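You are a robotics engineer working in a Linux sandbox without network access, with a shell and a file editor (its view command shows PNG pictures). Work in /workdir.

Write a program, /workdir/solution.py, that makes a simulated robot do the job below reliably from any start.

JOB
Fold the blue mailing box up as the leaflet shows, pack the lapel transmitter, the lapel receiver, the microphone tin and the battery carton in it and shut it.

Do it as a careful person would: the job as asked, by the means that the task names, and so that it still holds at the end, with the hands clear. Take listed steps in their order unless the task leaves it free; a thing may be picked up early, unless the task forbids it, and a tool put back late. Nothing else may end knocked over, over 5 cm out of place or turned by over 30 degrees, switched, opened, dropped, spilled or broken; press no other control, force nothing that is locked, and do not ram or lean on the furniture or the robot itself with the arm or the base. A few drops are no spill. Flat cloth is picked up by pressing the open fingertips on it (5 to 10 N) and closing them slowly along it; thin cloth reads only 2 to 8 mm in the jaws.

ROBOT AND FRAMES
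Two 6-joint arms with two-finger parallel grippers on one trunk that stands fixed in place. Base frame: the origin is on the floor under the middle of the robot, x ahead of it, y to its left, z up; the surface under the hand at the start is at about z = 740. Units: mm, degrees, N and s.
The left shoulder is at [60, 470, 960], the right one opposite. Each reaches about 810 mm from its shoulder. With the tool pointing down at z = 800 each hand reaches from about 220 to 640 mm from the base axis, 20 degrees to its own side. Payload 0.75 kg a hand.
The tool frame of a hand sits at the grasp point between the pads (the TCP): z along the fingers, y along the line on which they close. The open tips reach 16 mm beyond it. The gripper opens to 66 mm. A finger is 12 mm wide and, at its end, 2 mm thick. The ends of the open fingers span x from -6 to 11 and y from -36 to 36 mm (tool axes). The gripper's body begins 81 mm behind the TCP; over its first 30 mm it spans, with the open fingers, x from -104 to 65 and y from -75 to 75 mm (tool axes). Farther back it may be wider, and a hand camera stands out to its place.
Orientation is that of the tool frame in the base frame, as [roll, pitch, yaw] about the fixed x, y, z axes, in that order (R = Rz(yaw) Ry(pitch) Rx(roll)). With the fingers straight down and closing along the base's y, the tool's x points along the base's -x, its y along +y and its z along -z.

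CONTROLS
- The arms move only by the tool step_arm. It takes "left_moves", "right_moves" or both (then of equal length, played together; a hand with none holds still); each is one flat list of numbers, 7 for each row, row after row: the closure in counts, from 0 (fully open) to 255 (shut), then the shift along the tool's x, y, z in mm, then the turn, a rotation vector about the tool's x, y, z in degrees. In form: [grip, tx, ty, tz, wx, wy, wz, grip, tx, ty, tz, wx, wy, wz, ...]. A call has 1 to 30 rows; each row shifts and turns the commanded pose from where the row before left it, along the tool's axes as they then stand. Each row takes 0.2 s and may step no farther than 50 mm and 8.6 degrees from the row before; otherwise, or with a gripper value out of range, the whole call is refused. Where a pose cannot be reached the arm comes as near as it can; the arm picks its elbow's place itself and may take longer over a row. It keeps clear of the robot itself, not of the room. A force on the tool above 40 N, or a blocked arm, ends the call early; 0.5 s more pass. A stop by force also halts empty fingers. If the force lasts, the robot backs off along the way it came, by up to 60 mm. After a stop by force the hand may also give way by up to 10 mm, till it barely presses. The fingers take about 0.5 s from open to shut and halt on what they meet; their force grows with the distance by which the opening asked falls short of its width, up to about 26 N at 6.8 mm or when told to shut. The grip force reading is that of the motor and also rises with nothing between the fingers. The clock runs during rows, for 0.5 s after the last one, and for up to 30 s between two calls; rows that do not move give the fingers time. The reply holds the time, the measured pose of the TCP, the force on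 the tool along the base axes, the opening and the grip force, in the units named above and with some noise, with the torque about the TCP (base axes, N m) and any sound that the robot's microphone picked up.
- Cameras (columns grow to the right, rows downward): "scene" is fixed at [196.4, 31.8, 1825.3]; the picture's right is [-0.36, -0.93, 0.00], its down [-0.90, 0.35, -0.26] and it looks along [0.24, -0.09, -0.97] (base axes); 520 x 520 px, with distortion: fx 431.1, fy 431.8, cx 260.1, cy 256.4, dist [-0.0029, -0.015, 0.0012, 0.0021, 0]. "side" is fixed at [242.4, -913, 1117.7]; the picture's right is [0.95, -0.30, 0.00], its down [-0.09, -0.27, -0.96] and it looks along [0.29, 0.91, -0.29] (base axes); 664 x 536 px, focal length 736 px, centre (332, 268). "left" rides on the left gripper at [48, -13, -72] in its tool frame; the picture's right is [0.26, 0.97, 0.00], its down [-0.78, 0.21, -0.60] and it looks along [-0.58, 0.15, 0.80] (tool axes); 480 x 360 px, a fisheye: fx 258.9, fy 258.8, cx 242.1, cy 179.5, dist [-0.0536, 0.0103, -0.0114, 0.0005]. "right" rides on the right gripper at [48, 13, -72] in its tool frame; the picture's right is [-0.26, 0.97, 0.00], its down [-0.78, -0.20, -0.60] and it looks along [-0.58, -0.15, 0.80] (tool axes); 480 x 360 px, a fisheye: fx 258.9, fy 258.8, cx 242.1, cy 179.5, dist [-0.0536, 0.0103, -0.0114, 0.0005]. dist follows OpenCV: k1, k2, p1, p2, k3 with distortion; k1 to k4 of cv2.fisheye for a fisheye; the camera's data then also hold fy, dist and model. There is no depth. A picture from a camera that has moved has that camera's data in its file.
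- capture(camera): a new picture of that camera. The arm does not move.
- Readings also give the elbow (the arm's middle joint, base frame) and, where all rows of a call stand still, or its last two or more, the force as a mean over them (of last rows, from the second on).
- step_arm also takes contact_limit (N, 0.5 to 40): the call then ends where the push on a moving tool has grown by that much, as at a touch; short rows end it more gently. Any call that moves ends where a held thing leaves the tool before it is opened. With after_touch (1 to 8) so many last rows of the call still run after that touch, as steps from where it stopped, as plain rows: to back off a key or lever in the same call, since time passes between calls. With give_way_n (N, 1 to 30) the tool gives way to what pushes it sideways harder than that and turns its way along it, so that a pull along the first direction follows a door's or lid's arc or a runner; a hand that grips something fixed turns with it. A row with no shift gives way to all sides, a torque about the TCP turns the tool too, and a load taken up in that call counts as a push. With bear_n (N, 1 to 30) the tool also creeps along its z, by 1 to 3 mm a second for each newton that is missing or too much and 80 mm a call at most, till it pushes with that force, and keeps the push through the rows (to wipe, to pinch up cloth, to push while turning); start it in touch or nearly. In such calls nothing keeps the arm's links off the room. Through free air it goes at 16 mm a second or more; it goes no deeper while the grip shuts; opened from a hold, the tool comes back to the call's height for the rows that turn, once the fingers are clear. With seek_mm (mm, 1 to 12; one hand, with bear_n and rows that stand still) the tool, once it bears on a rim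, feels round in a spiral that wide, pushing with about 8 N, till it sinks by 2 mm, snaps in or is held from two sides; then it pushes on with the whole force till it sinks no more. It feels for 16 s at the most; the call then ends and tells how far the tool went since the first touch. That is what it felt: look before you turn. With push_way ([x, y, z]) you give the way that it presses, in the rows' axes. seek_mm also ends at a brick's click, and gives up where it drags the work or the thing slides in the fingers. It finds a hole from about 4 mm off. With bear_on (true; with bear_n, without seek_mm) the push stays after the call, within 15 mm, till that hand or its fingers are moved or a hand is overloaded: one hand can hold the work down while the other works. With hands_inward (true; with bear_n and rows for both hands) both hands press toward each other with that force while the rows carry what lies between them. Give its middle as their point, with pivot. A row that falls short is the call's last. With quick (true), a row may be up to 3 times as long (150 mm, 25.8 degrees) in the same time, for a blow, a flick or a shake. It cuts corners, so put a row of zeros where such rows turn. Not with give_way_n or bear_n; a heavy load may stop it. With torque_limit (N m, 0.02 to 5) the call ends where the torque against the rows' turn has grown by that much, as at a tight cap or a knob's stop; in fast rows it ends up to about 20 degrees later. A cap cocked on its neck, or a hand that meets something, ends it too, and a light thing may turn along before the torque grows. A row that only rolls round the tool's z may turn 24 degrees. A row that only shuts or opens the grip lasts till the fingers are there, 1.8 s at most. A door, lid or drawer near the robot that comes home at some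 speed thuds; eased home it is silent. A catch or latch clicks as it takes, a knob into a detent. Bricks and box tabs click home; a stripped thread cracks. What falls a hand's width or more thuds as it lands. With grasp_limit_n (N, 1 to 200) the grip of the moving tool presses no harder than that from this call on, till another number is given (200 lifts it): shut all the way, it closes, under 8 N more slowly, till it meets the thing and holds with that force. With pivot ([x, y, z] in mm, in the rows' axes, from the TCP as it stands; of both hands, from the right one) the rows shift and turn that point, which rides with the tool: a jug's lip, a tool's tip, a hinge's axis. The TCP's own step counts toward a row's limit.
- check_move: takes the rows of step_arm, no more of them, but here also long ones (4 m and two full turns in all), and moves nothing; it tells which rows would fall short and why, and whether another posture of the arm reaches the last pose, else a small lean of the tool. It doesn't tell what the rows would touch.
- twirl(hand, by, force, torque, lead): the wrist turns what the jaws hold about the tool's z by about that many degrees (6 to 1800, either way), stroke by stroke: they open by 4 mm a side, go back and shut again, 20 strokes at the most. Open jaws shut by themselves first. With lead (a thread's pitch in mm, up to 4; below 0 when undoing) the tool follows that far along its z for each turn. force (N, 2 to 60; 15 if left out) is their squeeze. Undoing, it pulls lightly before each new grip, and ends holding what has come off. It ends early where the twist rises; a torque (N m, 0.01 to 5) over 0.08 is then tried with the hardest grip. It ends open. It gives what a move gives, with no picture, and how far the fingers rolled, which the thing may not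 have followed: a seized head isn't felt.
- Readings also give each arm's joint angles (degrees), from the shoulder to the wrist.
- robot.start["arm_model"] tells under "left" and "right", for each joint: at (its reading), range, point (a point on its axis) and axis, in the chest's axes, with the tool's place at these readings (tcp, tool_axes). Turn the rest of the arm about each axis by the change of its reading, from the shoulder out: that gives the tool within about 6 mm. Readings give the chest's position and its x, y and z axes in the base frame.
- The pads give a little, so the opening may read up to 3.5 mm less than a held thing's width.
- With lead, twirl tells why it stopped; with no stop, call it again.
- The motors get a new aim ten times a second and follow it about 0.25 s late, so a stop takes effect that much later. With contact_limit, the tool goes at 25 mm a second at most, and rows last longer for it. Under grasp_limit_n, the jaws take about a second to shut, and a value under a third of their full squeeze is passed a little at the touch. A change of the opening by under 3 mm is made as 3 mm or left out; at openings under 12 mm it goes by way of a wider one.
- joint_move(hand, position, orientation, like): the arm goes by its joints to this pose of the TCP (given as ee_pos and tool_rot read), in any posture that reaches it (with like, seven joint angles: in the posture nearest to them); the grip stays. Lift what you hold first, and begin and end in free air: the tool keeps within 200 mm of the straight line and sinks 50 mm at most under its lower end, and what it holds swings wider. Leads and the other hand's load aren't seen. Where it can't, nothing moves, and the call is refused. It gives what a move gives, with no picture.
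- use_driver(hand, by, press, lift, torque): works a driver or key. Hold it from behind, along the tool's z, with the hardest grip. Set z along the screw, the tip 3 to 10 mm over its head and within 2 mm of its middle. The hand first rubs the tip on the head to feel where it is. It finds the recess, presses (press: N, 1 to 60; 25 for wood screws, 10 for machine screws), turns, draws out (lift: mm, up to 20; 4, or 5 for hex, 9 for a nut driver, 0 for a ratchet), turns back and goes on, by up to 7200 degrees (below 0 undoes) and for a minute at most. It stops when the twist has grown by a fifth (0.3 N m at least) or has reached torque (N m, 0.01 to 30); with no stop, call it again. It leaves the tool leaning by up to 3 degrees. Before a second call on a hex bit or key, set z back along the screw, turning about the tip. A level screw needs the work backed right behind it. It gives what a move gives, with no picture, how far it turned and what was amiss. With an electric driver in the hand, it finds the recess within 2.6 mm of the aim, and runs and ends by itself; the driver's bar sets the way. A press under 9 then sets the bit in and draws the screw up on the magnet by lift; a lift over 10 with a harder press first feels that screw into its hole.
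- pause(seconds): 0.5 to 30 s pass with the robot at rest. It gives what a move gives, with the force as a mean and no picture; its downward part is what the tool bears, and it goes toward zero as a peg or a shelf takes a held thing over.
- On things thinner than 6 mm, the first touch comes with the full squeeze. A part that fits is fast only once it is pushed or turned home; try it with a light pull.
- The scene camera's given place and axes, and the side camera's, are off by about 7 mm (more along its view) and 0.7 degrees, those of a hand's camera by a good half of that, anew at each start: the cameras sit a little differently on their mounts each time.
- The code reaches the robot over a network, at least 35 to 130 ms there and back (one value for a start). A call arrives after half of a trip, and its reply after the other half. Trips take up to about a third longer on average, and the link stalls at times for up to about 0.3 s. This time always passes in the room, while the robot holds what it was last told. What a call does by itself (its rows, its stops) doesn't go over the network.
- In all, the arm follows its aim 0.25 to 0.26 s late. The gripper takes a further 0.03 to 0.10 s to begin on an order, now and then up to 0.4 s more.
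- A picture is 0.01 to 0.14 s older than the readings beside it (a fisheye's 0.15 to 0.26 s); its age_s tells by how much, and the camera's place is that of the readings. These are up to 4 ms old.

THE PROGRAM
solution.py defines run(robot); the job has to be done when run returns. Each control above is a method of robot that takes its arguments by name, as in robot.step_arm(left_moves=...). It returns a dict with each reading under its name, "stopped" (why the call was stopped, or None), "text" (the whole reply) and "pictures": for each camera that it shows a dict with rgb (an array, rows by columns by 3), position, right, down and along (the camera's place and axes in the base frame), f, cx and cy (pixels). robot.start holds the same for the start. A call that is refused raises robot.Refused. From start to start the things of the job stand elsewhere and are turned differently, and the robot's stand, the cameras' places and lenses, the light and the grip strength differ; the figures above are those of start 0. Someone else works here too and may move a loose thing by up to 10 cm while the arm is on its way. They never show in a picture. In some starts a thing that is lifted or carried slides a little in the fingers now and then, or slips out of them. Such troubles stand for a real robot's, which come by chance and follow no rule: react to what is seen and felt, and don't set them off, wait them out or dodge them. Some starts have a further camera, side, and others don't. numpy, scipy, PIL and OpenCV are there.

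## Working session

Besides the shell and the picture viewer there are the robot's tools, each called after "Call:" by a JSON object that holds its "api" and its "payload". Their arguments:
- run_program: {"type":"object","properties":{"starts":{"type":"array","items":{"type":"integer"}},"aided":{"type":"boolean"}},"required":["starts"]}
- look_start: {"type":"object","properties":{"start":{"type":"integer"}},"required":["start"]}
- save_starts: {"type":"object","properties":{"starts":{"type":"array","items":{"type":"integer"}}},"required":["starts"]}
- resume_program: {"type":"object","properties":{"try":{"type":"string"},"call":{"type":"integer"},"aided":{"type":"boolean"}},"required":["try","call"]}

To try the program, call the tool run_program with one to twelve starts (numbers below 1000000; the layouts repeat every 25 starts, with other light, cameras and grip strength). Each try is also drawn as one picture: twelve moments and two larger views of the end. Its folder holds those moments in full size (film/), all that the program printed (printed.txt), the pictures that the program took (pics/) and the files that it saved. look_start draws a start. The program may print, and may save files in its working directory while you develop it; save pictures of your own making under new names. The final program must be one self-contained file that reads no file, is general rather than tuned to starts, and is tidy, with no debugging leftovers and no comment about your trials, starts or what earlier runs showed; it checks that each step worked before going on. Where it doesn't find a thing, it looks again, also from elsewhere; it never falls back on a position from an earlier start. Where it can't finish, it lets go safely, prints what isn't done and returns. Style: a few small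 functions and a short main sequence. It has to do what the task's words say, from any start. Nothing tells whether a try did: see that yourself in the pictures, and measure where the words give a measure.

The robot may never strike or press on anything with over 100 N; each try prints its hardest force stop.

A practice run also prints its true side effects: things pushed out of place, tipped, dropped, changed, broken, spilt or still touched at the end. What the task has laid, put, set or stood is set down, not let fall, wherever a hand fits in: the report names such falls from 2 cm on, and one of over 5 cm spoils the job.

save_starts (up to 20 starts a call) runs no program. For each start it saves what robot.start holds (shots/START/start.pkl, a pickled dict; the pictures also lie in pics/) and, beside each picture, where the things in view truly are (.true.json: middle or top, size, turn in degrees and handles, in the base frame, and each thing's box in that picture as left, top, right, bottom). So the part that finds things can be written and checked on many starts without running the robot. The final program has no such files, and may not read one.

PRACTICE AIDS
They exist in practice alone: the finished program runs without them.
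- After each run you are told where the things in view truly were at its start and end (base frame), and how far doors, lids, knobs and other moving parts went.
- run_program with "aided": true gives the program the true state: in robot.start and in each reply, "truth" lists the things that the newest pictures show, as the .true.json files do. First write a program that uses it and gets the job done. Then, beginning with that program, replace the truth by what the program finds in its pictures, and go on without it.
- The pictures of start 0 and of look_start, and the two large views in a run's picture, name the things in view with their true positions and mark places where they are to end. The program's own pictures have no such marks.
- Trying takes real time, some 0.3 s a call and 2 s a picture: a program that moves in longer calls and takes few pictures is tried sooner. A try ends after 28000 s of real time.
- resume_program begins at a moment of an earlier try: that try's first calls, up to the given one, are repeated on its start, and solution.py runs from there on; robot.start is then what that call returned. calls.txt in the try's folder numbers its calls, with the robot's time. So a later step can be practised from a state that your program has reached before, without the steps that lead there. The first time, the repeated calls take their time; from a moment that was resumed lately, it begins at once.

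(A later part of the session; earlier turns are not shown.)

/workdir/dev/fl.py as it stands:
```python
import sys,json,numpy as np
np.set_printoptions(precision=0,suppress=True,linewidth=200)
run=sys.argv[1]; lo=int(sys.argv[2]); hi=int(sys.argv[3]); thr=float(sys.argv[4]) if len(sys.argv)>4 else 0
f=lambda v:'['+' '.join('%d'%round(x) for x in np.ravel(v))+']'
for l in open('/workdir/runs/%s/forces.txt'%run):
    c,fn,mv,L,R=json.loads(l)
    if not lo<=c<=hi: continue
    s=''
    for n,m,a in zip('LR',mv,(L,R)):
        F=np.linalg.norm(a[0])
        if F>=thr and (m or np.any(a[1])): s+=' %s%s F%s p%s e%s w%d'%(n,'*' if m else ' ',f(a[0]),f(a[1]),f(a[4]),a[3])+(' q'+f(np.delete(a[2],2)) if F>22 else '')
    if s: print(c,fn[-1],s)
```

```bash
cd /workdir; cat dev/p2_see.py dev/p3_calib.py dev/p6_shut.py
```

```text
# ---------------------------------------------------------------- pictures

def true_camera(pic, errors):
    if pic['name'] in HANDS:
        return correction(pic['name'], pic['joints'], errors) @ pic['given'] @ twist(errors[9:15])
    return pic['given'] @ twist(errors)


def clear_of_arms(arms, pic):
    """The mask of a picture's pixels that the robot doesn't hide."""
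    rows, columns = np.indices(pic['rgb'].shape[:2])
    free = (np.hypot(columns - pic['cx'], rows - pic['cy']) < pic['f'] * 1.02).astype(np.uint8)
    for h, arm in arms.arm.items():
        hand = apply(arms.pose(h), hand_points(arms.width(h)))
        for points, radius in [(hand[:-len(BODY)], 4)] if h == pic['name'] else [(hand, 14), (arm_balls(h, arm.posture), 44)]:
            points = points[apply(inverse(pic['camera']), points)[:, 2] > radius]
            sizes = pic['f'] * radius / np.linalg.norm(points - pic['camera'][:3, 3], axis=1)
            for (u, v), size in zip(project(pic, pic['camera'], points), sizes):
                cv2.circle(free, (int(u), int(v)), int(size) + 1, 0, -1)
    return free > 0


TABLE_POINTS = block((270, 600), (-520, 520), (TABLE, TABLE))


def colour_masks(arms, pic):
    """Sorts the pixels by their tint against that of the table's wood, whatever the light."""
    free = clear_of_arms(arms, pic)
    v = np.log(cv2.GaussianBlur(pic['rgb'].astype(np.float32), (0, 0), 0.6) + 8)
    table = sample(v * free[..., None], project(pic, pic['camera'], TABLE_POINTS[None]))[0]
    table = table[(table[:, 0] - table[:, 2] > 0.15) & (table[:, 0] > 4.2)]
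    if len(table) > 40:
        arms.wood[pic['name']] = np.median(table, axis=0)
    v -= arms.wood.get(pic['name'], (5.1, 4.9, 4.65))
    red, blue, light = v[..., 0] - v[..., 1], v[..., 2] - v[..., 1], v[..., :2].mean(axis=2)
    wood = (np.abs(red) < 0.14) & (-0.24 < blue) & (blue < 0.16) & (light > -0.85)
    card = (red < -0.36) & (blue > 0.42)
    masks = {'wood': wood, 'card': card, 'thing': ~wood & ~card, 'red': red > 0.2, 'yellow': (blue < -0.3) & (light > -0.3),
             'green': (red < -0.31) & (blue < 0.27) & (light > -0.7), 'black': ~card & (light < -0.65),
             'grey': ~card & (red < -0.12) & (blue > 0.18) & (light > -0.55), 'seen': free}
    return {name: (mask & free).astype(np.float32) for name, mask in masks.items()}


def look(arms, name='scene'):
    """A new picture, with its camera's true pose and its colours sorted."""
    pic = dict(arms.robot.capture(camera=name)['pictures'][name], name=name)
    pic['given'] = camera_pose(pic)
    if name in HANDS:
        pic['joints'] = arms.arm[name].angles(arms.last)
    pic['camera'] = true_camera(pic, arms.camera_errors[name])
    pic['colours'] = colour_masks(arms, pic)
    return pic


def sample(image, pixels):
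    px = np.asarray(pixels, np.float32)
    return cv2.remap(image, px[..., 0], px[..., 1], cv2.INTER_LINEAR, borderMode=cv2.BORDER_CONSTANT)


class TopView:
    """A picture's colours, laid out on a patch of a level plane."""

    def __init__(self, pic, centre, span, mm, z=TABLE):
        self.eye, self.mm, self.z = pic['camera'][:3, 3], mm, z
        self.corner = np.asarray(centre[:2], float) - np.asarray(span) / 2
        grid = np.stack(np.meshgrid(*(np.arange(0, s, mm) for s in span), [z], indexing='ij'), -1)[:, :, 0]
        pixels = project(pic, pic['camera'], grid + np.r_[self.corner, 0])
        self.colour = {name: sample(mask, pixels) for name, mask in pic['colours'].items()}

    def draw(self, outlines, margin=0, around=None):
        """The mask of some outlines, grown by a margin: on this view, or as a kernel around a point."""
        corner, shape = self.corner, self.colour['seen'].shape
        if around is not None:
            half = np.ceil((np.abs(np.concatenate(outlines) - around).max(axis=0) + margin) / self.mm).astype(int) + 1
            corner, shape = around - half * self.mm, 2 * half + 1
        mask = np.zeros(shape, np.uint8)
        for outline in outlines:
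            points = np.round((outline - corner)[:, ::-1] / self.mm * 8).astype(np.int32)
            cv2.fillPoly(mask, [points], 1, shift=3)
            if margin:
                cv2.polylines(mask, [points], True, 1, int(2 * margin / self.mm), shift=3)
        return mask.astype(np.float32)

    def card(self):
        """The card's mask, without the blue floor beyond the table."""
        wood = cv2.morphologyEx((self.colour['wood'] > 0.7).astype(np.uint8), cv2.MORPH_OPEN, np.ones((3, 3)))
        table = np.zeros(wood.shape, np.float32)
        if wood.any():
            cv2.fillConvexPoly(table, cv2.convexHull(cv2.findNonZero(wood)), 1)
        return self.colour['card'] * table

    def peak(self, scores):
        """The highest score and its place."""
        return scores.max(), self.corner + self.mm * np.array(np.unravel_index(scores.argmax(), scores.shape))


def summed(image, kernel):
    return cv2.filter2D(image, -1, kernel, borderType=cv2.BORDER_CONSTANT)


# ---------------------------------------------------------------- seeing the box

def outline_samples(spacing=7.0):
    """Points along the panels' borders: panel, place on the blank, and direction of the border."""
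    names, points, along = [], [], []
    for name, (_, _, _, outline) in PANELS.items():
        corners = np.array(outline, float)
        for a, b in zip(corners, np.roll(corners, -1, axis=0)):
            n = max(1, int(np.linalg.norm(b - a) / spacing))
            for k in range(n):
                names.append(name)
                points.append(a + (b - a) * (k + 0.5) / n)
                along.append(unit(b - a))
    return np.array([list(PANELS).index(n) for n in names]), np.array(points), np.array(along)


EDGE_PANEL, EDGE_POINT, EDGE_ALONG = outline_samples()


def edge_points(folds):
    """The borders' points in the box's frame, their directions, and the step from there to the card's face."""
    T = np.array(list(panel_frames(folds).values()))[EDGE_PANEL]
    half = T[:, :3, 2] * CARD / 2
    return (np.einsum('nij,nj->ni', T[:, :3, :2], EDGE_POINT) + T[:, :3, 3] + half,
            np.einsum('nij,nj->ni', T[:, :3, :2], EDGE_ALONG), half)


def silhouette(pic, camera, folds):
    """The box's mask in a picture, with the camera given in the box's frame."""
    h, w = pic['rgb'].shape[:2]
    mask = np.zeros((h * 2, w * 2), np.uint8)
    for name, T in panel_frames(folds).items():
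        corners = np.array(PANELS[name][3], float)
        border = np.concatenate([np.linspace(a, b, 10, endpoint=False) for a, b in zip(corners, np.roll(corners, -1, 0))])
        for z in (0, CARD):
            px = project(pic, camera, apply(T, np.c_[border, np.full(len(border), z)]))
            cv2.fillPoly(mask, [np.round(np.clip(px * 2 + 0.5, -5000, 5000) * 8).astype(np.int32)], 1, shift=3)
    return cv2.resize(mask.astype(np.float32), (w, h), interpolation=cv2.INTER_AREA)


def match_edges(pic, camera, folds, reach):
    """For the points of the box's silhouette: where card turns to wood within reach of them.
    Gives their numbers, the face they lie on, the picture's normals and the pixels found."""
    middle, along, half = edge_points(folds)
    px = project(pic, camera, middle)
    tangent = project(pic, camera, middle + along) - px
    normal = np.c_[tangent[:, 1], -tangent[:, 0]] / (np.linalg.norm(tangent, axis=1, keepdims=True) + 1e-9)
    face = np.sum((project(pic, camera, middle + half) - px) * normal, axis=1)
    mask = silhouette(pic, camera, folds)
    probe = (np.abs(face)[:, None] + np.array([2.0, 4.0, 7.0]))[..., None] * normal[:, None]
    ahead, behind = sample(mask, px[:, None] + probe), sample(mask, px[:, None] - probe)
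    out = np.where(ahead.max(1) < 0.3, 1, 0) - np.where(behind.max(1) < 0.3, 1, 0)
    normal = normal * out[:, None]
    start = px + np.abs(face)[:, None] * normal
    steps = np.arange(-reach - 4, reach + 4.01, 0.5)
    across = start[:, None] + steps[None, :, None] * normal[:, None]
    card, wood = (sample(pic['colours'][name], across) > 0.5 for name in ('card', 'wood'))
    red = sample(pic['rgb'][..., 0].astype(np.float32), across)
    edge = card[:, :-14] & card[:, 2:-12] & wood[:, 12:-2] & wood[:, 14:]
    rise = np.where(edge, red[:, 9:-5] - red[:, 5:-9], 0) * np.exp(-0.5 * (steps[7:-7] / (0.8 * reach + 1))**2)
    best = rise.argmax(axis=1)
    good = np.flatnonzero((out != 0) & (rise.max(axis=1) > 8) & (apply(inverse(camera), middle)[:, 2] > 25))
    window = red[good[:, None], best[good, None] + np.arange(15)]
    low, high = window[:, :3].mean(1, keepdims=True), window[:, -3:].mean(1, keepdims=True)
    share = np.clip((window - low) / np.maximum(high - low, 1), 0, 1)
    offset = steps[best[good] + 14] + 0.25 - 0.5 * share.sum(axis=1)
    return good, np.sign(face * out)[good], normal[good], start[good] + offset[:, None] * normal[good]


def edge_errors(pic, camera, folds, match):
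    good, face, normal, found = match
    middle, _, half = edge_points(folds) if folds else FLAT_EDGES
    return np.sum((project(pic, camera, middle[good] + face[:, None] * half[good]) - found) * normal, axis=1)


FLAT_EDGES = edge_points({})


def fit_edges(views, x, reaches):
    """Fits unknowns x, each in units of its likely size, to the box's edges. A view is a picture, the
    numbers of its unknowns, and a function of them that gives the camera in the box's frame and the folds.
    Gives the unknowns, and for each view the errors that are left, in pixels."""
    for reach in reaches:
        matches = [match_edges(pic, *model(x[own]), reach) for pic, own, model in views]
        for _ in range(2):
            stiffness, pull, left = 0.5 * np.eye(len(x)), 0.5 * x, []
            for (pic, own, model), match in zip(views, matches):
                errors = edge_errors(pic, *model(x[own]), match)
                slopes = np.array([edge_errors(pic, *model(x[own] + step), match) - errors
                                   for step in 0.01 * np.eye(len(own))]) / 0.01
                weighted = slopes / (1 + (errors / max(0.7, reach / 4))**2)
                stiffness[np.ix_(own, own)] += weighted @ slopes.T
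                pull[own] += weighted @ errors
                left.append(errors)
            x = x - np.linalg.solve(stiffness, pull)
    return x, left


def search_box(pic, box, yaws, states=({},)):
    """Notes the place and the folds, among these yaws and states, with which the box covers most card and least wood."""
    view = TopView(pic, (450, 0), (800, 1300), 3.0)
    evidence, found = view.card() - view.colour['wood'], []
    for yaw, state in product(yaws, states):
        folds = {**box.folds, **state}
        kernel = view.draw(box.outlines(view.eye, folds, np.r_[box.place[:2], yaw]), around=box.place[:2])
        score, place = view.peak(summed(evidence, kernel))
        found.append((score, np.r_[place, yaw], folds))
    _, box.place, box.folds = max(found, key=lambda f: f[0])


def fit_box(pic, box):
    """Refines the box's place by its edges. Gives the angles that its folds seem to have."""
    start, names = box.place.copy(), list(box.folds)

    def model(v):
        return (inverse(box.pose(start + v[:3] * (10, 10, 3))) @ pic['camera'],
                {name: box.folds[name] + 6 * change for name, change in zip(names, v[3:])})
    x, (errors,) = fit_edges([(pic, np.arange(3 + len(names)), model)], np.zeros(3 + len(names)), (6, 4, 2))
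    if np.sum(np.abs(errors) < 1) < 25:
        raise Trouble('the box cannot be made out')
    box.place = start + x[:3] * (10, 10, 3)
    return model(x)[1]


def locate(arms, box, states=({},)):
    """Finds the box anew with the scene camera. Gives that picture."""
    pic = look(arms)
    search_box(pic, box, box.place[2] + np.arange(-30, 31, 3), states)
    fit_box(pic, box)
    return pic


def find_blank(arms):
    park(arms)
    pic, box = look(arms), Box((400, 0, 0), 1)
    search_box(pic, box, np.arange(-180, 180, 3))
    if abs(box.place[2]) > 90:
        box = Box((*box.place[:2], wrap(box.place[2] + 180)), -1)
    fit_box(pic, box)
    return box


def still_covered(pic, box, panel):
    """Of the table that a panel should have left bare, the share that card still covers."""
    view = TopView(pic, box.place, (600, 900), 2.0)
    flat = box.outlines(view.eye, {})[list(PANELS).index(panel)]
    bare = view.draw([flat]) * (1 - view.draw(box.outlines(view.eye, box.folds), 6))
    card, wood = np.sum(bare * view.card()), np.sum(bare * view.colour['wood'])
    return card / max(card + wood, 30)


# ---------------------------------------------------------------- calibration

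ARM_ERROR_SIZES = np.r_[0.4, 0.5, 0.6, 1.0, 2.5, 3.5, 6, 6, 4, 3, 3, 4, 0.4, 0.4, 0.4]
SCENE_ERROR_SIZES = np.r_[4, 4, 8, 0.3, 0.3, 0.5]
PLACE_ERROR_SIZES = np.r_[30, 30, 3]
SURVEY_POSES = ((40, 200, 0, 55, 0), (60, 120, -25, 50, -60), (40, 130, 0, 80, -90),
                (0, 100, 0, 50, 0), (40, 130, 0, 75, 90), (20, 150, 25, 50, 60))


def survey_pictures(arms, hand, box):
    """Pictures of the flat blank from a hand in several postures."""
    centre = np.minimum(apply(box.pose(), (0, 60, 0)), (440, np.inf, np.inf))
    s, heading, pics = SIDE[hand], bearing(hand, centre), []
    for back, height, turn, slope, roll in SURVEY_POSES:
        T = frame(centre + rot(UP, heading + s * turn) @ (-back, 0, height), tool_axes(heading + s * turn, slope, s * roll))
        while joints_for(hand, T)[1] < 25:
            T[:3, 3] -= rot(UP, heading) @ (10, 0, 0)
        arms.travel({hand: Mark(T, width=OPEN)}, clear=TABLE + 80, rest=2)
        pics.append(look(arms, hand))
    park(arms, hand)
    return pics


def calibrate(arms, box, surveys):
    """Fits both arms' joint offsets, the three cameras' mounts and the blank's places to the surveys."""
    sizes = np.r_[ARM_ERROR_SIZES, ARM_ERROR_SIZES, SCENE_ERROR_SIZES, np.tile(PLACE_ERROR_SIZES, len(surveys))]
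    numbers = {'left': np.arange(15), 'right': np.arange(15, 30), 'scene': np.arange(30, 36)}

    def view(pic, k, place):
        own = np.r_[numbers[pic['name']], 36 + 3 * k + np.arange(3)]
        return pic, own, lambda v: (
            inverse(box.pose(place + (v * sizes[own])[-3:])) @ true_camera(pic, (v * sizes[own])[:-3]), {})
    known = np.concatenate([arms.camera_errors[name] for name in numbers] + [np.zeros(3 * len(surveys))])
    x, left = fit_edges([view(pic, k, place) for k, (place, pics) in enumerate(surveys) for pic in pics],
                        known / sizes, (50, 40, 25, 12, 6, 3) if len(surveys) == 1 else (8, 3))
    x *= sizes
    names = [pic['name'] for _, pics in surveys for pic in pics]
    for name in numbers:
        errors = np.concatenate([e for e, n in zip(left, names) if n == name])
        if np.sum(np.abs(errors) < 1) < (60 if name == 'scene' else 250):
            raise Trouble('the %s camera does not agree with the blank' % name)
    for h, arm in arms.arm.items():
        arm.errors = x[numbers[h][:9]]
        arm.meant = arms.pose(h)
        arm.posture = arm.strained = arm.joints(arm.meant)
    arms.camera_errors = {name: x[own] for name, own in numbers.items()}
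    arms.surveys = [(place + change, pics) for (place, pics), change in zip(surveys, x[36:].reshape(-1, 3))]
    box.place = arms.surveys[-1][0].copy()


def survey(arms, box):
    """Learns where the hands and cameras truly are, with the flat blank as the gauge."""
    pics, place = [locate(arms, box)], box.place.copy()
    for hand in HANDS:
        pics += survey_pictures(arms, hand, box)
    locate(arms, box)
    if np.abs(box.place - place).max() > 2:
        raise Trouble('the blank was moved during the survey')
    calibrate(arms, box, arms.surveys + [(place, pics)])


# ---------------------------------------------------------------- shutting

PACKING_PLACE = (398, -14)


def press_rim(arms, box):
    axes = tool_axes(90, 48)
    tip, hand = fingertip(axes), box.front_hand
    arms.holder = hand
    arms.travel({hand: box.mark((0, -77, 80), axes, tip, width=40)})
    arms.move({hand: [box.mark((0, -77, 59), axes, tip), box.mark((0, -77, 56), axes, tip, -4 * UP)]}, step=6, rest=1)
    arms.move({hand: box.mark((0, -77, 56), axes, tip, (0, 2, -18))}, rest=2)


def raise_lid(arms, box):
    """Swings the lid off the table by a wing, so that a finger can get behind it."""
    def on_wing(back, width, off=0.0):
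        T, axes = panel_frames({'back': back})['lid'], tool_axes(-90, 59)
        return box.mark(apply(T, (-96, 195, 20) - off * axes[:, 2]), T[:3, :3] @ axes, TIPS, width=width)
    hand = box.lid_hand
    arms.travel({hand: on_wing(0, 34, 50)})
    arms.move({hand: [on_wing(0, 34), on_wing(0, 0)]}, step=10, rest=3)
    arms.move({hand: [on_wing(a, 0) for a in range(5, 56, 5)]}, step=10, rest=5)
    arms.move({hand: [on_wing(a, 0) for a in (46, 37, 28)] + [on_wing(28, 34)] * 2 + [on_wing(28, 34, 50)]}, step=12)
    box.folds['back'] = 22


def shoehorn(box, angle, flap, force=0.0, off=0.0):
    """The shut fingers, with the back of one all but upright against the flap's free edge."""
    _, y, z = apply(panel_frames({'back': 90, 'lid': angle - 90, 'flap': flap})['flap'], (0, 332, 0))
    return box.mark((0, y - off, max(z - 15, 63)), tool_axes(90, 58, 90), TIPS, (0, force, 0), 0)


def swing_lid(arms, box):
    """Pushes the lid up and over till its wings are in the box."""
    hand = box.lid_hand
    arms.travel({hand: behind_lid(box, 4, 200)}, clear=TABLE + 170)
    arms.move({hand: [behind_lid(box, 5, 125)] +
               [behind_lid(box, a, np.interp(a, (15, 60), (120, 105)), 1) for a in range(15, 91, 15)]}, step=12, rest=2)
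    arms.move({hand: [behind_lid(box, a, 103, 1.5) for a in (100, 110, 120, 135, 146)]}, step=10, rest=1)
    box.folds.update(back=88, lid=58)


def tuck_flap(arms, box):
    """One hand bends the flap in behind the front wall while the other presses the lid down near its hinge."""
    hand, other = box.lid_hand, box.front_hand
    here, front = arms.here(other), box.pose()[:3, :3] @ (0, -1, 0.33)
    arms.move({other: [here.shifted((0, 0, 0)), here.shifted(45 * front)]}, step=12)
    still_there(arms, box)
    arms.move({other: shoehorn(box, 156, 55, off=25)}, step=12)
    arms.move({hand: [behind_lid(box, 146, 75, 1.5), behind_lid(box, 156, 75, 2)]}, step=6, rest=1)
    arms.move({other: [shoehorn(box, 156, flap, (flap - 55) / 13) for flap in (55, 65, 78, 92, 106)]}, step=5, rest=2)
    for angle, flap in ((160, 106), (163, 106), (166, 105)):
        arms.move({hand: behind_lid(box, angle, 75, 4), other: shoehorn(box, angle, flap, 4)}, step=5, rest=1)
    arms.move({other: arms.here(other).shifted(35 * front)}, step=6)
    arms.move({hand: [behind_lid(box, a, 75, force) for a, force in ((172, 3), (176, 5), (179, 7))]}, step=5, rest=2)
    let_go(arms, hand, 20)


def press_lid(arms, box):
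    """Presses the lid home near its front, and keeps it there while the creases settle."""
    hand, home = box.lid_hand, behind_lid(box, 180, 125)
    park(arms, box.front_hand)
    arms.travel({hand: home.shifted(25 * UP)}, clear=TABLE + 95)
    arms.move({hand: [home.shifted(8 * UP), behind_lid(box, 180, 125, 9)]}, step=8)
    arms.wait(10)
    if arms.lag(hand)[2] > 5:
        raise Trouble('the lid does not go down')
    let_go(arms, hand)


def shut(arms, box):
    if find_lid(arms, box) == 0:
        bring(arms, box, *PACKING_PLACE, slack=3)
    press_rim(arms, box)
    if box.folds['back'] == 0:
        raise_lid(arms, box)
    still_there(arms, box)
    if box.folds['lid'] < 90:
        swing_lid(arms, box)
        tuck_flap(arms, box)
    press_lid(arms, box)
    park(arms)
    arms.wait(5)
    if find_lid(arms, box) < 180:
        raise Trouble('the lid has sprung open')
```

```bash
cd /workdir; cat dev/p5_fold.py
```

```text
# ---------------------------------------------------------------- folding

SIGN = {1: '+', -1: '-'}
TIPS = (3.5, 0, 15)


def fingertip(axes, y=0.0):
    """The lowest corner of a fingertip, in the tool's frame."""
    return np.array([3.5 - 4.5 * np.clip(axes[2, 0] / 0.15, -1, 1), y, 15.0])


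def drag(arms, box, goal):
    """Slides the box to a place with the shut fingers of both hands pressed on it.
    The touch also tells how high the fingertips truly are."""
    spots = {box.lid_hand: (0, 210, CARD), box.front_hand: (0, -25 if 'front' in box.folds else -90, CARD)}
    axes = {}
    for h, spot in spots.items():
        ends = [apply(box.pose(place), spot) for place in (box.place, goal)]
        far = max(np.hypot(x - 60, y - 470 * SIDE[h]) for x, y, _ in ends)
        axes[h] = tool_axes(bearing(h, sum(ends) / 2) - 10 * SIDE[h], np.interp(far, (520, 700), (75, 42)))

    def point(h, share):
        return apply(box.pose(box.place + (goal - box.place) * (min(1, 2 * share), share, share)), spots[h])

    def mark(h, share, height=0.0, force=0.0):
        onward = point(h, share) - point(h, max(0, share - 0.1))
        push = force * (0.7 * onward / max(0.4, np.linalg.norm(onward)) - UP)
        return Mark(frame(point(h, share) + height * UP - axes[h] @ fingertip(axes[h]), axes[h]), push, 0)
    arms.travel({h: mark(h, 0, 35) for h in HANDS})
    arms.move({h: [mark(h, 0, 4)] + [mark(h, share, force=8) for share in np.linspace(0, 1, 9)] for h in HANDS}, step=10, rest=1)
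    for h in HANDS:
        if abs(arms.lag(h)[2]) < 5:
            arms.arm[h].errors[8] -= arms.lag(h)[2]
    arms.move({h: [mark(h, 1), mark(h, 1, 60)] for h in HANDS}, step=15)
    box.place = goal
    park(arms)


def bring(arms, box, x, y, slack=1):
    """Gets the box square to the robot at a place; y counts towards its lid."""
    goal = np.array([x, y * box.mirror, 0.0])
    park(arms)
    for tolerance in (1, 1, 1.5, 2):
        locate(arms, box)
        if np.all(np.abs(box.place - goal) < slack * tolerance * np.array([7, 14, 3])):
            return
        drag(arms, box, goal)
    raise Trouble('the box does not slide to its place')


def confirm(arms, box, folds, pic=None):
    """Notes these folds as made, if the table is bare where their panels lay."""
    before = box.folds
    box.folds = {**before, **folds}
    pic = pic or locate(arms, box)
    for panel, angle in folds.items():
        if angle > 45 and still_covered(pic, box, panel) > 0.25:
            box.folds = before
            raise Trouble('the %s has not stayed folded' % panel.strip('+-'))


class Crease:
    """A crease of the flat blank, seen from the place where a finger works on it."""

    def __init__(self, point, outward, reach):
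        self.point, self.out, self.reach = np.r_[point, CARD / 2], np.r_[outward, 0.0], reach

    def ways(self, angle):
        """The directions along the panel and of its folding, at this angle."""
        c, s = cos_sin(angle)
        return c * self.out + s * UP, c * UP - s * self.out

    def at(self, angle, radius, behind=0.0):
        along, onward = self.ways(angle)
        return self.point + radius * along - behind * onward

    def push(self, angle, onward, inward=0.0):
        return np.dot((-inward, onward), self.ways(angle))


def still_there(arms, box):
    """Finds the box anew under the hand that holds it."""
    before = box.place
    locate(arms, box)
    if np.any(np.abs(box.place - before) > (20, 20, 10)):
        raise Trouble('the box has moved')


def hold_down(arms, box, hand, spot, heading, slope, force=17):
    axes = tool_axes(heading, slope)
    tip, arms.holder = fingertip(axes), hand
    arms.travel({hand: box.mark((*spot, 40), axes, tip, width=0)})
    arms.move({hand: [box.mark((*spot, 6), axes, tip), box.mark((*spot, CARD), axes, tip, (0, 0, -force))]}, step=12)
    still_there(arms, box)


def release(arms, hand, holder):
    park(arms, hand)
    let_go(arms, holder)
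    park(arms, holder)


def prying_axes(crease, lean, flip, undercut=15):
    """An open hand over a panel's edge, with the outer finger's pad tilted up towards it.
    The hand leans along the crease by an angle. Gives the axes and that finger's tip."""
    (c, s), (cl, sl) = cos_sin(undercut), cos_sin(lean)
    along = cl * (-s * crease.out - c * UP) + sl * np.cross(UP, crease.out)
    axes = aim(along, flip * (c * crease.out - s * UP))
    return axes, fingertip(axes, flip * OPEN / 2)


def lift_edge(arms, box, hand, crease, axes, tip, force, goal=22):
    """With a fingertip pressed against a panel's edge, lifts the edge by friction up to an angle.
    Tells whether it got there; if the edge slips off, the finger springs inwards."""
    def fingertip_now():
        point = apply(inverse(box.pose()) @ arms.pose(hand), tip * (1, box.mirror, 1))
        return np.array([point @ crease.out, point[2]])

    def at(angle, lift):
        return box.mark(crease.at(angle, crease.reach, 1), axes, tip, crease.push(angle, lift, force))
    hinge, angle = fingertip_now() - (crease.reach, 0), 0
    arms.move({hand: [at(0, lift) for lift in range(-4, 2)]})
    for lift in range(2, 15):
        arms.move({hand: at(angle + 3, lift)}, step=2)
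        seen = fingertip_now() - hinge
        angle = heading_of(seen)
        if np.linalg.norm(seen) < crease.reach - 8 or angle > goal:
            break
    return angle > goal


def pry(arms, box, hand, holder, crease, lean, flip):
    """Lifts a flat panel by its edge till the crease gives, so that it stays off the table."""
    axes, tip = prying_axes(crease, lean, flip)
    out, edge = crease.out, crease.at(0, crease.reach, CARD / 2)
    held, outward = arms.here(holder), box.pose()[:3, :3] @ out
    arms.travel({hand: box.mark(edge + 9 * out + 25 * UP, axes, tip, width=OPEN)})
    for force in (19, 21, 23, 23):
        arms.move({hand: [box.mark(edge + 9 * out + 3 * UP, axes, tip), box.mark(edge + 7 * out, axes, tip, -5 * UP)]}, step=8)
        arms.move({hand: box.mark(edge, axes, tip, -force * out - 5 * UP), holder: Mark(held.pose, held.push + 0.5 * force * outward)},
                  step=1, rest=1)
        lifted = lift_edge(arms, box, hand, crease, axes, tip, force)
        arms.move({hand: box.mark(edge + 9 * out + 8 * UP, axes, tip), holder: held}, step=5)
        still_there(arms, box)
        if lifted:
            return


def fold_over(arms, box, hand, holder, crease, lean, flip, angle, seconds=6.0):
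    """Gets a finger under a panel that stands off the table, overbends it, and eases it back."""
    axes, tip = prying_axes(crease, lean, flip)
    r, held = crease.reach - 12, arms.here(holder)

    def at(a, radius, behind=2.0, push=(0, 0, 0)):
        width = np.interp(a, (75, 140), (OPEN, 30))
        return box.mark(crease.at(a, radius, behind), axes, tip * (1, width / OPEN, 1), push, width)
    way = [at(0, crease.reach + 4, 1, -3 * UP), at(0, crease.reach - 3, 1, -3 * crease.out - 3 * UP)]
    way += [at(a, r + 7 * (a < 50), 2 + 12 * max(0, 1 - a / 75), crease.push(a, 3.5 + a / 75, 2 * (a < 60)))
            for a in np.linspace(28, angle, 10)]
    arms.move({hand: way, holder: [Mark(held.pose, held.push - 0.7 * m.push * (1, 1, 0)) for m in way]}, step=6)
    for _ in range(4 if seconds else 0):
        arms.wait(seconds / 4)
        arms.insist(hand, 14)
    arms.move({hand: [at(a, r) for a in np.linspace(angle - 10, 0.43 * angle, 5)], holder: held}, step=8)
    let_go(arms, hand, 60)


def raise_side(arms, box, s):
    hand, holder = box.front_hand, box.lid_hand
    x, y, lean, heading = (390, -35, 35, -65) if s > 0 else (428, 25, -10, -85)
    crease = Crease((s * HALF_W, y), (s, 0), 53)
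    bring(arms, box, x, -80)
    hold_down(arms, box, holder, (-35 * s, y), heading, 52)
    pry(arms, box, hand, holder, crease, lean, 1)
    fold_over(arms, box, hand, holder, crease, lean, 1, 160)
    release(arms, hand, holder)
    confirm(arms, box, {'side' + SIGN[s]: 90, 'front ear' + SIGN[s]: -35, 'back ear' + SIGN[s]: -35})


def turn_ear(arms, box, hand, s, e):
    """Sweeps an ear round with the shut fingers and overbends it. The tips push it low down and rise
    at first, so that its corner stays off the flat wall under it and they stay out of the base's slots."""
    def at(a, push=0.0, lift=0.0):
        c, n = cos_sin(a)
        axes = tool_axes(-e * (90 - s * np.interp(a, (-45, 10, 30, 150), (8, -16, -16, 33))), 50)
        along, onward = np.array([-s * n, e * c, 0]), np.array([-s * c, -e * n, 0])
        hinge = (s * 103, e * 78.5, np.interp(a, (5, 40, 75), (7, 13, 11)) + lift)
        return box.mark(hinge + 48 * along - 3 * onward, axes, fingertip(axes), push * onward, 0)
    arms.travel({hand: at(-62, lift=20)})
    arms.move({hand: [at(-62)] + [at(a, 1.5) for a in (-45, -30, -15, 5, 15, 25, 40)]}, step=6, rest=1)
    arms.move({hand: [at(a, 1.5) for a in np.linspace(55, 140, 7)]}, step=8)
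    arms.wait(3)
    if np.linalg.norm(arms.lag(hand)) > 14:
        raise Trouble('an ear does not go round')
    arms.move({hand: [at(a, lift=2) for a in np.linspace(125, 65, 6)] + [at(60, lift=75)]}, step=12)


def turn_ears(arms, box, e):
    hand, holder = (box.lid_hand, box.front_hand)[::e]
    ears = {('back' if e > 0 else 'front') + ' ear' + SIGN[s]: s for s in (1, -1)}
    bring(arms, box, *((415, -25) if e > 0 else (428, -80)))
    hold_down(arms, box, holder, (0, -50 * e), 75 * e, 55, force=14)
    for ear, s in ears.items():
        if box.folds[ear] < 45:
            turn_ear(arms, box, hand, s, e)
    arms.travel({hand: box.mark((0, 95 * e, 110), tool_axes(-90 * e, 70), (0, 0, 0), width=OPEN)}, rest=2)
    pic = look(arms, hand)
    release(arms, hand, holder)
    for ear in ears:
        confirm(arms, box, {ear: 90}, pic)


FRONT = Crease((0, -HALF_D), (0, -1), 111.1)


def crease_front(arms, box):
    """Tips the blank by a side, so that a finger can get under the front wall and fold it up."""
    hand, holder = box.front_hand, box.lid_hand

    def on_side(angle, width, push=0.0, off=0.0):
        T, axes = turn_about((0, 332, 0), (-1, 0, 0), angle), tool_axes(-90, 66)
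        return box.mark(apply(T, (-HALF_W, -35, 24) - off * axes[:, 2]), T[:3, :3] @ axes, TIPS, -push * UP, width)

    def under(angle, radius, force=0.0):
        return box.mark(FRONT.at(angle, radius, 1.3) - (80, 0, 0), tool_axes(90, 44), TIPS, FRONT.push(angle, force), 0)
    arms.holder = holder
    arms.travel({holder: on_side(0, 44, off=55), hand: under(15, 150)})
    still_there(arms, box)
    arms.move({holder: [on_side(0, 44), on_side(0, 0)], hand: under(7, 135)}, step=12, rest=4)
    arms.move({holder: on_side(4.5, 0)}, step=8, rest=2)
    arms.move({hand: [under(8, 97), under(11, 95)]}, step=10)
    arms.move({holder: on_side(0, 0, 10)}, step=8, rest=1)
    arms.move({hand: [under(a, 95, 3.5) for a in np.linspace(20, 76, 8)]}, step=8, rest=2)
    arms.move({hand: [under(a, r) for a, r in ((60, 95), (45, 95), (28, 100), (25, 150))], holder: on_side(0, 0)}, step=12)
    arms.move({holder: [on_side(0, 40)] * 2 + [on_side(0, 40, off=70)]}, step=12)
    box.folds['front'] = 40


def raise_front(arms, box):
    """Raises the front wall, and rolls the inner wall over the ears with the upper fingertip."""
    hand, crease = box.front_hand, FRONT

    def at(point, slope, width, push=(0, 0, 0)):
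        c, s = cos_sin(slope)
        return box.mark(point, aim((0, c, -s), np.array([0, s, c])), (3.5, width / 2, 15), push, width)

    def rolled(b):
        (c, s), (ch, sh) = cos_sin(b), cos_sin(min(b - 13, 95))
        normal, r = np.array([0, -c, s]), np.interp(b, (0, 90), (38, 47))
        point = np.array([0, -HALF_D + 6.8 * sh + r * s, 54.5 + 6.8 * ch + r * c]) + 1.3 * normal
        slope = np.interp(b, (0, 90, 165), (60, 68, 90))
        width = np.interp(b, (45, 90), (50, 59)) if b < 90 else (point[1] + HALF_D + 1.3) / cos_sin(slope)[1]
        return at(point, slope, width, -5 * normal + (0, np.interp(b, (90, 180), (0, 5)), 0))
    arms.move({hand: [at(crease.at(70, 190), 60, 20), at(crease.at(25, 150), 55, 0), at(crease.at(25, 105), 55, 0)]})
    arms.move({hand: [at(crease.at(a, 97, 3), 55 + a / 18, np.interp(a, (45, 80), (0, 50)), crease.push(a, 2.5))
                      for a in np.linspace(35, 88, 7)]}, step=8)
    arms.move({hand: [rolled(b) for b in (*range(0, 160, 15), 160)]}, step=5, rest=1)


def astride_front(box, y, z, width, push=0.0, tipped=0.0):
    """The fingers on either side of the front wall, with the box tipped forward by an angle."""
    T = turn_about((0, -83, 0), (1, 0, 0), tipped)
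    return box.mark(apply(T, (0, y, z)), T[:3, :3] @ aim(-UP, np.array([0, 1, 0])), TIPS, -push * UP, width)


def pinch_walls(arms, box):
    """Pinches the inner wall to the front wall, low down and a little harder each time.
    That walks the tabs over the base till they drop into their slots."""
    hand = box.front_hand
    for width in (14, 11, 9, 7.5, 6.5, 5.5, 4.5, 3, 0):
        arms.move({hand: astride_front(box, -77, 5, width)}, step=4, rest=2)
        arms.move({hand: astride_front(box, -77, 5, arms.width(hand) + 4)}, step=4, rest=1)
    arms.move({hand: astride_front(box, -78, 6, 30)}, step=4, rest=1)
    let_go(arms, hand, 80)


def seat_tabs(arms, box):
    """Presses on the rim till the tabs are home."""
    def at(z, force=0):
        return box.mark((0, -75.5, z), tool_axes(-90, 90), TIPS, -force * UP, 50)
    arms.move({box.front_hand: at(85)}, turn=8)
    arms.move({box.front_hand: [at(61), at(56, 4), at(56, 14), at(56, 23)]}, step=5, rest=3)
    arms.move({box.front_hand: [at(56), at(90)]}, step=12)


def roll_front(arms, box):
    """Rolls the front wall in. If it has stayed flat at an earlier try, an ear may be in its way."""
    if 'front' in box.folds:
        locate(arms, box, [{'front': front, 'rim': rim, 'inner': rim} for front, rim in ((0, 0), (38, 0), (90, 90))])
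        if box.folds['front'] == 90:
            return
        if box.folds['front'] == 0:
            box.folds.update({'front ear+': 40, 'front ear-': 40})
            turn_ears(arms, box, -1)
    bring(arms, box, 410, -80)
    crease_front(arms, box)
    hold_down(arms, box, box.lid_hand, (0, 45), -75, 52)
    raise_front(arms, box)
    for y, z, width, push in ((-67, 11, 36, 0), (-67, 4, 36, 2), (-73, 5, 20, 0)):
        arms.move({box.front_hand: astride_front(box, y, z, width, push)}, step=4, rest=int(z < 10))
    pinch_walls(arms, box)
    seat_tabs(arms, box)
    release(arms, box.front_hand, box.lid_hand)
    confirm(arms, box, {'front': 90, 'rim': 90, 'inner': 90})


def lock_front(arms, box):
    """Works at the tabs again, unless both have been heard to click."""
    if arms.clicks < 2:
        bring(arms, box, 410, -80, slack=3)
        hold_down(arms, box, box.lid_hand, (0, 45), -75, 52)
        arms.travel({box.front_hand: astride_front(box, -75, 80, 44)})
        arms.move({box.front_hand: [astride_front(box, -75, 5, 44), astride_front(box, -75, 5, 20)]}, step=10)
        pinch_walls(arms, box)
        seat_tabs(arms, box)
        release(arms, box.front_hand, box.lid_hand)
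    if arms.clicks < 2:
        raise Trouble('the tabs do not click into their slots')


def find_lid(arms, box):
    """Finds the box with its lid anywhere between flat and shut. Gives the angle that the lid has swung."""
    park(arms)
    locate(arms, box, [{'back': back, 'lid': lid} for back, lid in ((0, 0), (22, 0), (42, 0), (60, 20), (77, 52), (90, 90))])
    return box.folds['back'] + box.folds['lid']


def behind_lid(box, angle, radius, force=0.0, slope=None):
    """The shut fingertips on the lid's outer face, with the lid swung off the table by an angle."""
    back, (c, s) = min(angle, np.interp(angle, (90, 120), (86, 90))), cos_sin(angle)
    axes = tool_axes(np.interp(angle, (90, 150), (-85, -68)), np.interp(angle, (20, 150), (42, 56)) if slope is None else slope)
    point = apply(panel_frames({'back': back, 'lid': angle - back})['lid'], (0, 134.5 + radius, 0))
    return box.mark(point, axes, TIPS, force * np.array([0, -s, c]), 0)


def lay_lid_back(arms, box):
    axes, crease = tool_axes(-70, 75), Crease((0, HALF_D), (0, 1), 190)
    way = [box.mark(crease.at(a, r, -CARD / 2), axes, fingertip(axes), -8 * UP * (a == 0))
           for a, r in ((68, 190), (55, 190), (40, 190), (25, 180), (12, 155), (3, 140), (0, 140))]
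    arms.travel({box.lid_hand: way[0]}, clear=TABLE + 230)
    arms.move({box.lid_hand: way}, step=12)
    arms.wait(8)


def raise_back(arms, box):
    """Tips the box to get a finger under the lid, and folds the back wall up. Nothing holds it yet,
    so it is laid back on the table, where the wings and the flap can be folded."""
    hand, holder = box.lid_hand, box.front_hand
    if find_lid(arms, box) == 0:
        bring(arms, box, 400, -115, slack=2)
    arms.holder = holder
    arms.travel({holder: astride_front(box, -78, 78, 44), hand: behind_lid(box, 4, 260, 0, 46)})
    still_there(arms, box)
    arms.move({holder: [astride_front(box, -78, 18, 44), astride_front(box, -78, 18, 0)]}, step=12, rest=4)
    arms.move({holder: astride_front(box, -78, 18, 0, 2, tipped=12)}, turn=3, rest=2)
    arms.move({hand: [behind_lid(box, 4, 180, 0, 46), behind_lid(box, 6, 170, 0, 46)]}, step=12)
    arms.move({holder: astride_front(box, -78, 18, 0, 14)}, turn=3, rest=2)
    way = ((20, 165, 40), (35, 150, 25), (50, 112, 8), (62, 60, 12), (72, 20, 22), (82, -10, 32), (90, -12, 36))
    arms.move({hand: [behind_lid(box, a, r, a / 25, slope) for a, r, slope in way]}, step=12, rest=10)
    arms.move({hand: [behind_lid(box, a, r, 0, slope) for a, r, slope in ((60, 10, 26), (35, 100, 22), (20, 250, 40))]}, step=15)
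    box.folds['back'] = 42
    raised = still_covered(look(arms), box, 'flap') < 0.5
    lay_lid_back(arms, box)
    park(arms, hand)
    arms.move({holder: [astride_front(box, -78, z, width) for z, width in ((18, 0), (18, 40), (18, 40), (78, 40))]}, step=12)
    if find_lid(arms, box) > 0 or not raised:
        raise Trouble('the back wall does not follow the hand')


def raise_wing(arms, box, s):
    hand, holder = box.lid_hand, box.front_hand
    y, lean, heading = (238, -35, 65) if s > 0 else (207, 10, 85)
    crease = Crease((s * 96, y), (s, 0), 45)
    bring(arms, box, 406 - 10 * s, -135)
    hold_down(arms, box, holder, (-35 * s, y), heading, 52)
    pry(arms, box, hand, holder, crease, lean, -1)
    fold_over(arms, box, hand, holder, crease, lean, -1, 148)
    release(arms, hand, holder)
    confirm(arms, box, {'wing' + SIGN[s]: 88})


def raise_flap(arms, box):
    """Folds the flap short of square, so that it will spring against the front wall and hold the lid."""
    hand, holder = box.lid_hand, box.front_hand
    crease = Crease((-18, 287.5), (0, 1), 44.5)
    bring(arms, box, 416, -135)
    hold_down(arms, box, holder, (30, 202), 80, 50)
    pry(arms, box, hand, holder, crease, -18, 1)
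    fold_over(arms, box, hand, holder, crease, -18, 1, 121, seconds=0)
    release(arms, hand, holder)
    confirm(arms, box, {'flap': 58})
```

```bash
cd /workdir; cat dev/x_util.py dev/x_lift.py dev/e1.py dev/mk.sh dev/lg2.sh; ls runs/091_start14 runs/091_start14/pics | head -60; python3 dev/fl.py 091_start14 57 72; grep -n -i "reach" runs/091_start14/log.txt | cut -c1-600
```

```text
# ================================================================ DEV ONLY
import pickle, os, time, functools, json, traceback
FLOG=open("forces.txt","a")
np.set_printoptions(precision=1,suppress=True,linewidth=200)
SHORT={'left':'L','right':'R','front':'F','back':'B','wall':'w','lid wing':'wing','inner':'in','lid flap':'flap',' ':''}
LOG=open('log.txt','a'); TRUTH={}; BASE=[0]; STATE={}; VERBOSE=[1]
def truth(r): return {t['name'].replace('blue mailing box','box').replace('box ',''):t for t in r.get('truth',[])}
def short(k):
    for a,b in SHORT.items(): k=k.replace(a,b)
    return k
def angles(t=None):
    t=TRUTH if t is None else t; b=t.get('box',{})
    return '%s %s%s '%(b.get('centre',[0])[:2],b.get('yaw'),' tilt %s'%b['tilt'] if b.get('tilt') else '')+' '.join('%s=%d'%(short(k),round(v['now'])) for k,v in sorted(t.items()) if 'now' in v and abs(v['now'])>1.5)
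def log(*a): print(*[round(float(v),2) if isinstance(v,(float,np.floating)) else v for v in a],file=LOG,flush=True)
def ncall(A): return BASE[0]+A.robot._n-1
class Spy:
    def __init__(s,r): s.__dict__['r']=r
    def __getattr__(s,k): return getattr(s.r,k)
    def capture(s,**kw):
        r=s.r.capture(**kw); t=truth(r)
        if kw['camera']=='scene': TRUTH.clear()
        TRUTH.update(t); return r
    def step_arm(s,**kw):
        r=s.r.step_arm(**kw)
        fn=[f.name for f in traceback.extract_stack()[:-1] if f.name not in('send','play','move','_wmove','travel','g','logged','attempt','run','<module>','resume')][-3:]
        print(json.dumps([BASE[0]+s.r._n-1,fn,[h+'_moves' in kw for h in HANDS]]+[[np.round(r[h+'_contact_force'],1).tolist(),np.round(STATE['A'].arm[h].push,1).tolist() if 'A' in STATE else 0,r[h+'_joint angles'],r[h+'_width'],np.round((STATE['A'].arm[h].pose(r)-STATE['A'].arm[h].meant)[:3,3],1).tolist() if 'A' in STATE else 0] for h in HANDS]),file=FLOG,flush=True)
        odd={k:v for k,v in r.items() if k not in STD and not k.startswith(('left_','right_')) and 'joints allow' not in k}
        if odd or r['stopped']: log('!! call',BASE[0]+s.r._n-1,str(odd)[:110],str(r['stopped'])[:80])
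        return r
STD=('stops so far','stopped','text','clock','chest position','chest axes','truth','pictures')
def true_place():
    t=TRUTH; b=t['box']; ys=[]
    for k,v in t.items():
        if k in('front wall','back wall') and 'axis' in v:
            a=np.degrees(np.arctan2(v['axis'][1],v['axis'][0])); ys.append(b['yaw']+(a-b['yaw']+90)%180-90)
    return np.r_[b['centre'][:2],wrap(2*np.mean(ys+[b['yaw']]))/2]
def hook(name,after=None,before=None):
    f=globals()[name]
    @functools.wraps(f)
    def g(*a,**k):
        if before: before(*a,**k)
        r=f(*a,**k)
        if after: after(r,*a,**k)
        return r
    globals()[name]=g
def snap(A,tag):
    A.robot.capture(camera='scene'); log('#',ncall(A),tag,angles())
def _fit(r,pic,box):
    if VERBOSE[0]: log('  fit',pic['name'],box.place,'err',box.place-true_place() if 'box' in TRUTH else '',' '.join('%s=%d'%(k,v) for k,v in r.items() if 'ear' not in k) if VERBOSE[0]>1 else '','|',angles() if VERBOSE[0]>1 else '')
hook('fit_box',_fit)
hook('calibrate',lambda r,A,box,s:log('  calib',A.arm['left'].errors,A.arm['right'].errors,'place err',box.place-true_place() if 'box' in TRUTH else ''))
hook('still_covered',lambda r,pic,box,p:log('  covered',p,r) if r>0.05 else 0)
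def _spot(r,pic,it,*a):
    t=TRUTH.get(it.name)
    if VERBOSE[0] or not r or STATE['score']<0.75 or (t and np.abs(it.place[:2]-t['centre'][:2]).max()>9): log('  spot',pic['name'],it.name.split()[1],'%.2f'%STATE['score'],it.place if r else 'NOT FOUND','err' if t and r else '',np.r_[it.place[:2]-t['centre'][:2],0 if it.round else wrap(2*(it.place[2]-t['yaw']-90))/2] if t and r else '')
hook('spot_item',_spot); hook('match_item',lambda r,*a:STATE.update(score=r[0]))
hook('check_held',before=lambda A,h,it:log('  held',A.width(h),A.last[h+'_grip_force']) if VERBOSE[0] else 0)
hook('drag',before=lambda A,box,goal:log('  drag',box.place,'->',goal) if VERBOSE[0] else STATE.update(drags=STATE.get('drags',0)+1))
def save(A,name,*rest):
    d={k:v for k,v in A.__dict__.items() if k not in('robot','last','surveys')}
    d['arm']={h:a.__dict__ for h,a in A.arm.items()}
    pickle.dump((d,STATE['box'].__dict__,[i.place for i in STATE['items']],ncall(A)),open('%s.pkl'%name,'wb'))
def restore(robot,path):
    A=Arms.__new__(Arms); d,b,pl,BASE[0]=pickle.load(open('/workdir/runs/'+path+'.pkl','rb')); A.__dict__.update(d); A.robot,A.last,A.surveys=Spy(robot),robot.start,[]
    for h in HANDS: a=Arm.__new__(Arm); a.__dict__.update(d['arm'][h]); A.arm[h]=a
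    if 'left_ee_pos' not in A.last: A.last=robot.pause(seconds=0.5)
    box=Box.__new__(Box); box.__dict__.update(b); items=microphone_set()
    for i,p in zip(items,pl): i.place=p
    STATE.update(box=box,items=items,A=A); A.__dict__.setdefault("holder",None); A.__dict__.setdefault("camera_errors",dict({h:A.arm[h].errors.copy() for h in HANDS},scene=d.get("scene_errors"))); return A,box,items
hook('plan',before=lambda box,items:STATE.update(box=box,items=items))
_attempt=attempt
def attempt(arms,step,*a):
    STATE['A']=arms
    if not isinstance(arms.robot,Spy): arms.robot=Spy(arms.robot)
    def logged(arms,*a):
        n=ncall(arms); t0=time.time()
        if 'box' in STATE: save(arms,'c%d'%n)
        log('>',n,step.__name__,*[getattr(x,'name',x) for x in a if not isinstance(x,(Box,list))])
        try: r=step(arms,*a)
        except Exception as e: log('TROUBLE',ncall(arms),repr(e)[:150],angles()); raise
        log('< ok %ds d%d%s'%(time.time()-t0,STATE.pop('drags',0),STATE.pop('lifts','')),angles()); return r
    return _attempt(arms,logged,*a)
def resume(robot,path,first,last=99):
    A,box,items=restore(robot,path)
    try:
        for st in plan(box,items)[first:last]: attempt(A,*st[1:])
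    except Trouble as e: log('GAVE UP',e)
    return A,box,items
WATCH={}
_move=Arms.move
def _wmove(s,paths,*a,**k):
    _move(s,paths,*a,**k)
    fn=[f.name for f in traceback.extract_stack()[:-1]][-1]
    if fn in WATCH:
        for c in WATCH[fn]: s.robot.capture(camera=c)
        log('#',ncall(s),fn,'w',[s.width(h) for h in paths],angles())
Arms.move=_wmove
def lidstate(A,box,tag):
    A.robot.capture(camera='scene'); t=TRUTH; g=lambda k:round(t[k]['now']) if k in t else -999
    B=inverse(box.pose()); out=[]
    for h in (box.lid_hand,box.front_hand):
        out+=['|',apply(B,apply(A.pose(h),(3.5,0,15))).round(),'e',(B[:3,:3]@(A.pose(h)-A.arm[h].meant)[:3,3]).round()]
    log(ncall(A),tag,'B/L/F',g('back wall'),g('lid'),g('lid flap'),'w',g('left lid wing'),g('right lid wing'),t['box']['centre'][:2],t['box'].get('tilt',''),*out)
def lidwatch(box,names,cams=()):
    def m(s,paths,*a,**k):
        _move(s,paths,*a,**k); fn=traceback.extract_stack()[-2].name
        if fn in names:
            for c in cams: s.robot.capture(camera=c)
            lidstate(s,box,fn[:5])
    Arms.move=m
_h=heading_of; LIFT=[]; DETAIL=[0]
def heading_of(v):
    r=_h(v)
    if len(v)==2 and traceback.extract_stack()[-2].name=='lift_edge':
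        x=''
        if DETAIL[0]:
            STATE['A'].robot.capture(camera='scene'); x='('+'/'.join('%.0f'%TRUTH[k]['now'] if k in TRUTH else '?' for k in DETAIL[0])+')'
        LIFT.append('%.0f,%.0f'%(r,np.linalg.norm(v))+x)
    return r
def _le(r,A,box,hand,crease,axes,tip,force):
    if DETAIL[0] or not r: log('  lift',force,'OK' if r else 'MISS',' '.join(LIFT))
    else: STATE['lifts']=STATE.get('lifts','')+' L%d'%len(LIFT)
    LIFT.clear()
hook('lift_edge',_le)
VERBOSE[0]=0
def _placed(r,A,item,goal,*a,**k):
    t=TRUTH.get(item.name); b=TRUTH.get('box'); box=STATE['box']
    if t and 'floor' in k: log('  placed off',np.round((np.array(t['centre'][:2])-b['centre'][:2])-(goal[:2]-box.place[:2])))
hook('carry',_placed)
def _tm(s,paths,*a,**k):
    _move(s,paths,*a,**k); fn=traceback.extract_stack()[-2].name
    if fn=='tuck_flap' and len(paths)==2 and 'truth' in s.robot.start: lidstate(s,STATE['box'],'tuck')
Arms.move=_tm
#!/bin/bash
cd /workdir; cat dev/p[0-9]*.py dev/x_util.py "$@" > solution.py; python3 -m py_compile solution.py
#!/bin/bash
# only the unusual
for r in "$@"; do echo "== $r"; /workdir/dev/lg.sh $r | sed -e 's/[0-9]* \(find_blank\|survey\|clr [a-z]*\|survey_work_place\|turn_ears -\?1\|lock_front\|raise_back\|bring 398 -14\) ok\( d[0-9]\)\?; //g; s/[0-9]* pack [a-z]*; off \(\[[^]]*\]\); ok[^;]*;/\1/g; s/ tuck B.L.F \([0-9 ]*\) w[^;]*;/ t \1;/g; s/ d[0-9]//g; s/raise_//g; s/!! call //g; s/Trouble(.//g; s/\. / /g; s/\.]/]/g; s/spot [a-z]* [a-z]* -\?0.[0-2][0-9] NOT FOUND; /nf /g' | cut -c1-1500; done
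runs/091_start14:
c34.pkl
c47.pkl
c59.pkl
c6.pkl
c68.pkl
c81.pkl
calls.txt
film
film.png
forces.txt
log.txt
pics
printed.txt
solution.py

runs/091_start14/pics:
000_left.json
000_left.png
000_right.json
000_right.png
000_scene.json
000_scene.png
000_side.json
000_side.png
007_scene.json
007_scene.png
008_scene.json
008_scene.png
010_left.json
010_left.png
013_left.json
013_left.png
015_left.json
015_left.png
018_left.json
018_left.png
020_left.json
020_left.png
023_left.json
023_left.png
027_right.json
027_right.png
029_right.json
029_right.png
032_right.json
032_right.png
034_right.json
034_right.png
037_right.json
037_right.png
039_right.json
039_right.png
042_scene.json
042_scene.png
044_scene.json
044_scene.png
046_right.json
046_right.png
057_right.json
57 _tm  R* F[0 1 -4] p[0 0 0] e[-2 -2 1] w66
59 _tm  R* F[6 1 1] p[0 0 0] e[-1 -1 -1] w66
61 _tm  L* F[-4 2 2] p[0 0 0] e[-2 -1 1] w66
63 _tm  L* F[-6 1 4] p[0 0 0] e[-56 10 69] w66
64 _tm  L* F[0 1 -1] p[0 0 0] e[0 -3 -40] w66
65 _tm  L* F[1 1 -4] p[0 0 0] e[-3 1 -42] w66
66 _tm  L* F[6 -1 -5] p[0 0 0] e[0 -2 -39] w66
67 _tm  R* F[6 1 3] p[0 0 0] e[-2 -1 -1] w66
68 _tm  R* F[-4 -1 -3] p[0 0 0] e[-3 0 -1] w66
69 _tm  L* F[5 -2 1] p[0 0 0] e[-2 0 0] w66
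71 _tm  L* F[-1 0 1] p[0 0 0] e[-2 1 0] w66
11:!! call 63 {'left hand out of reach, approached as far as the arm can': "row 2 (row 2: the arm can't take that pose from  None
12:TROUBLE 63 Trouble('a pose was out of reach') [467.0, 46.0] -178.0 
13:!! call 64 {'left hand out of reach, approached as far as the arm can': "row 4 (row 4: the arm can't take that pose from  None
14:!! call 65 {'left hand out of reach, approached as far as the arm can': "row 4 (row 4: the arm can't take that pose from  None
15:!! call 66 {'left hand out of reach, approached as far as the arm can': "row 4 (row 4: the arm can't take that pose from  None
17:!! call 75 {'left hand out of reach, approached as far as the arm can': "row 1 (row 1: the arm can't take that pose from  None
18:TROUBLE 75 Trouble('a pose was out of reach') [467.0, 46.0] -178.0 
20:!! call 85 {'left hand out of reach, approached as far as the arm can': "row 2 (row 2: the arm can't take that pose from  None
21:TROUBLE 85 Trouble('a pose was out of reach') [467.0, 46.0] -178.0 
22:!! call 86 {'left hand out of reach, approached as far as the arm can': "row 4 (row 4: the arm can't take that pose from  None
23:!! call 87 {'left hand out of reach, approached as far as the arm can': "row 4 (row 4: the arm can't take that pose from  None
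24:!! call 88 {'left hand out of reach, approached as far as the arm can': "row 5 (row 5: the arm can't take that pose from  None
```

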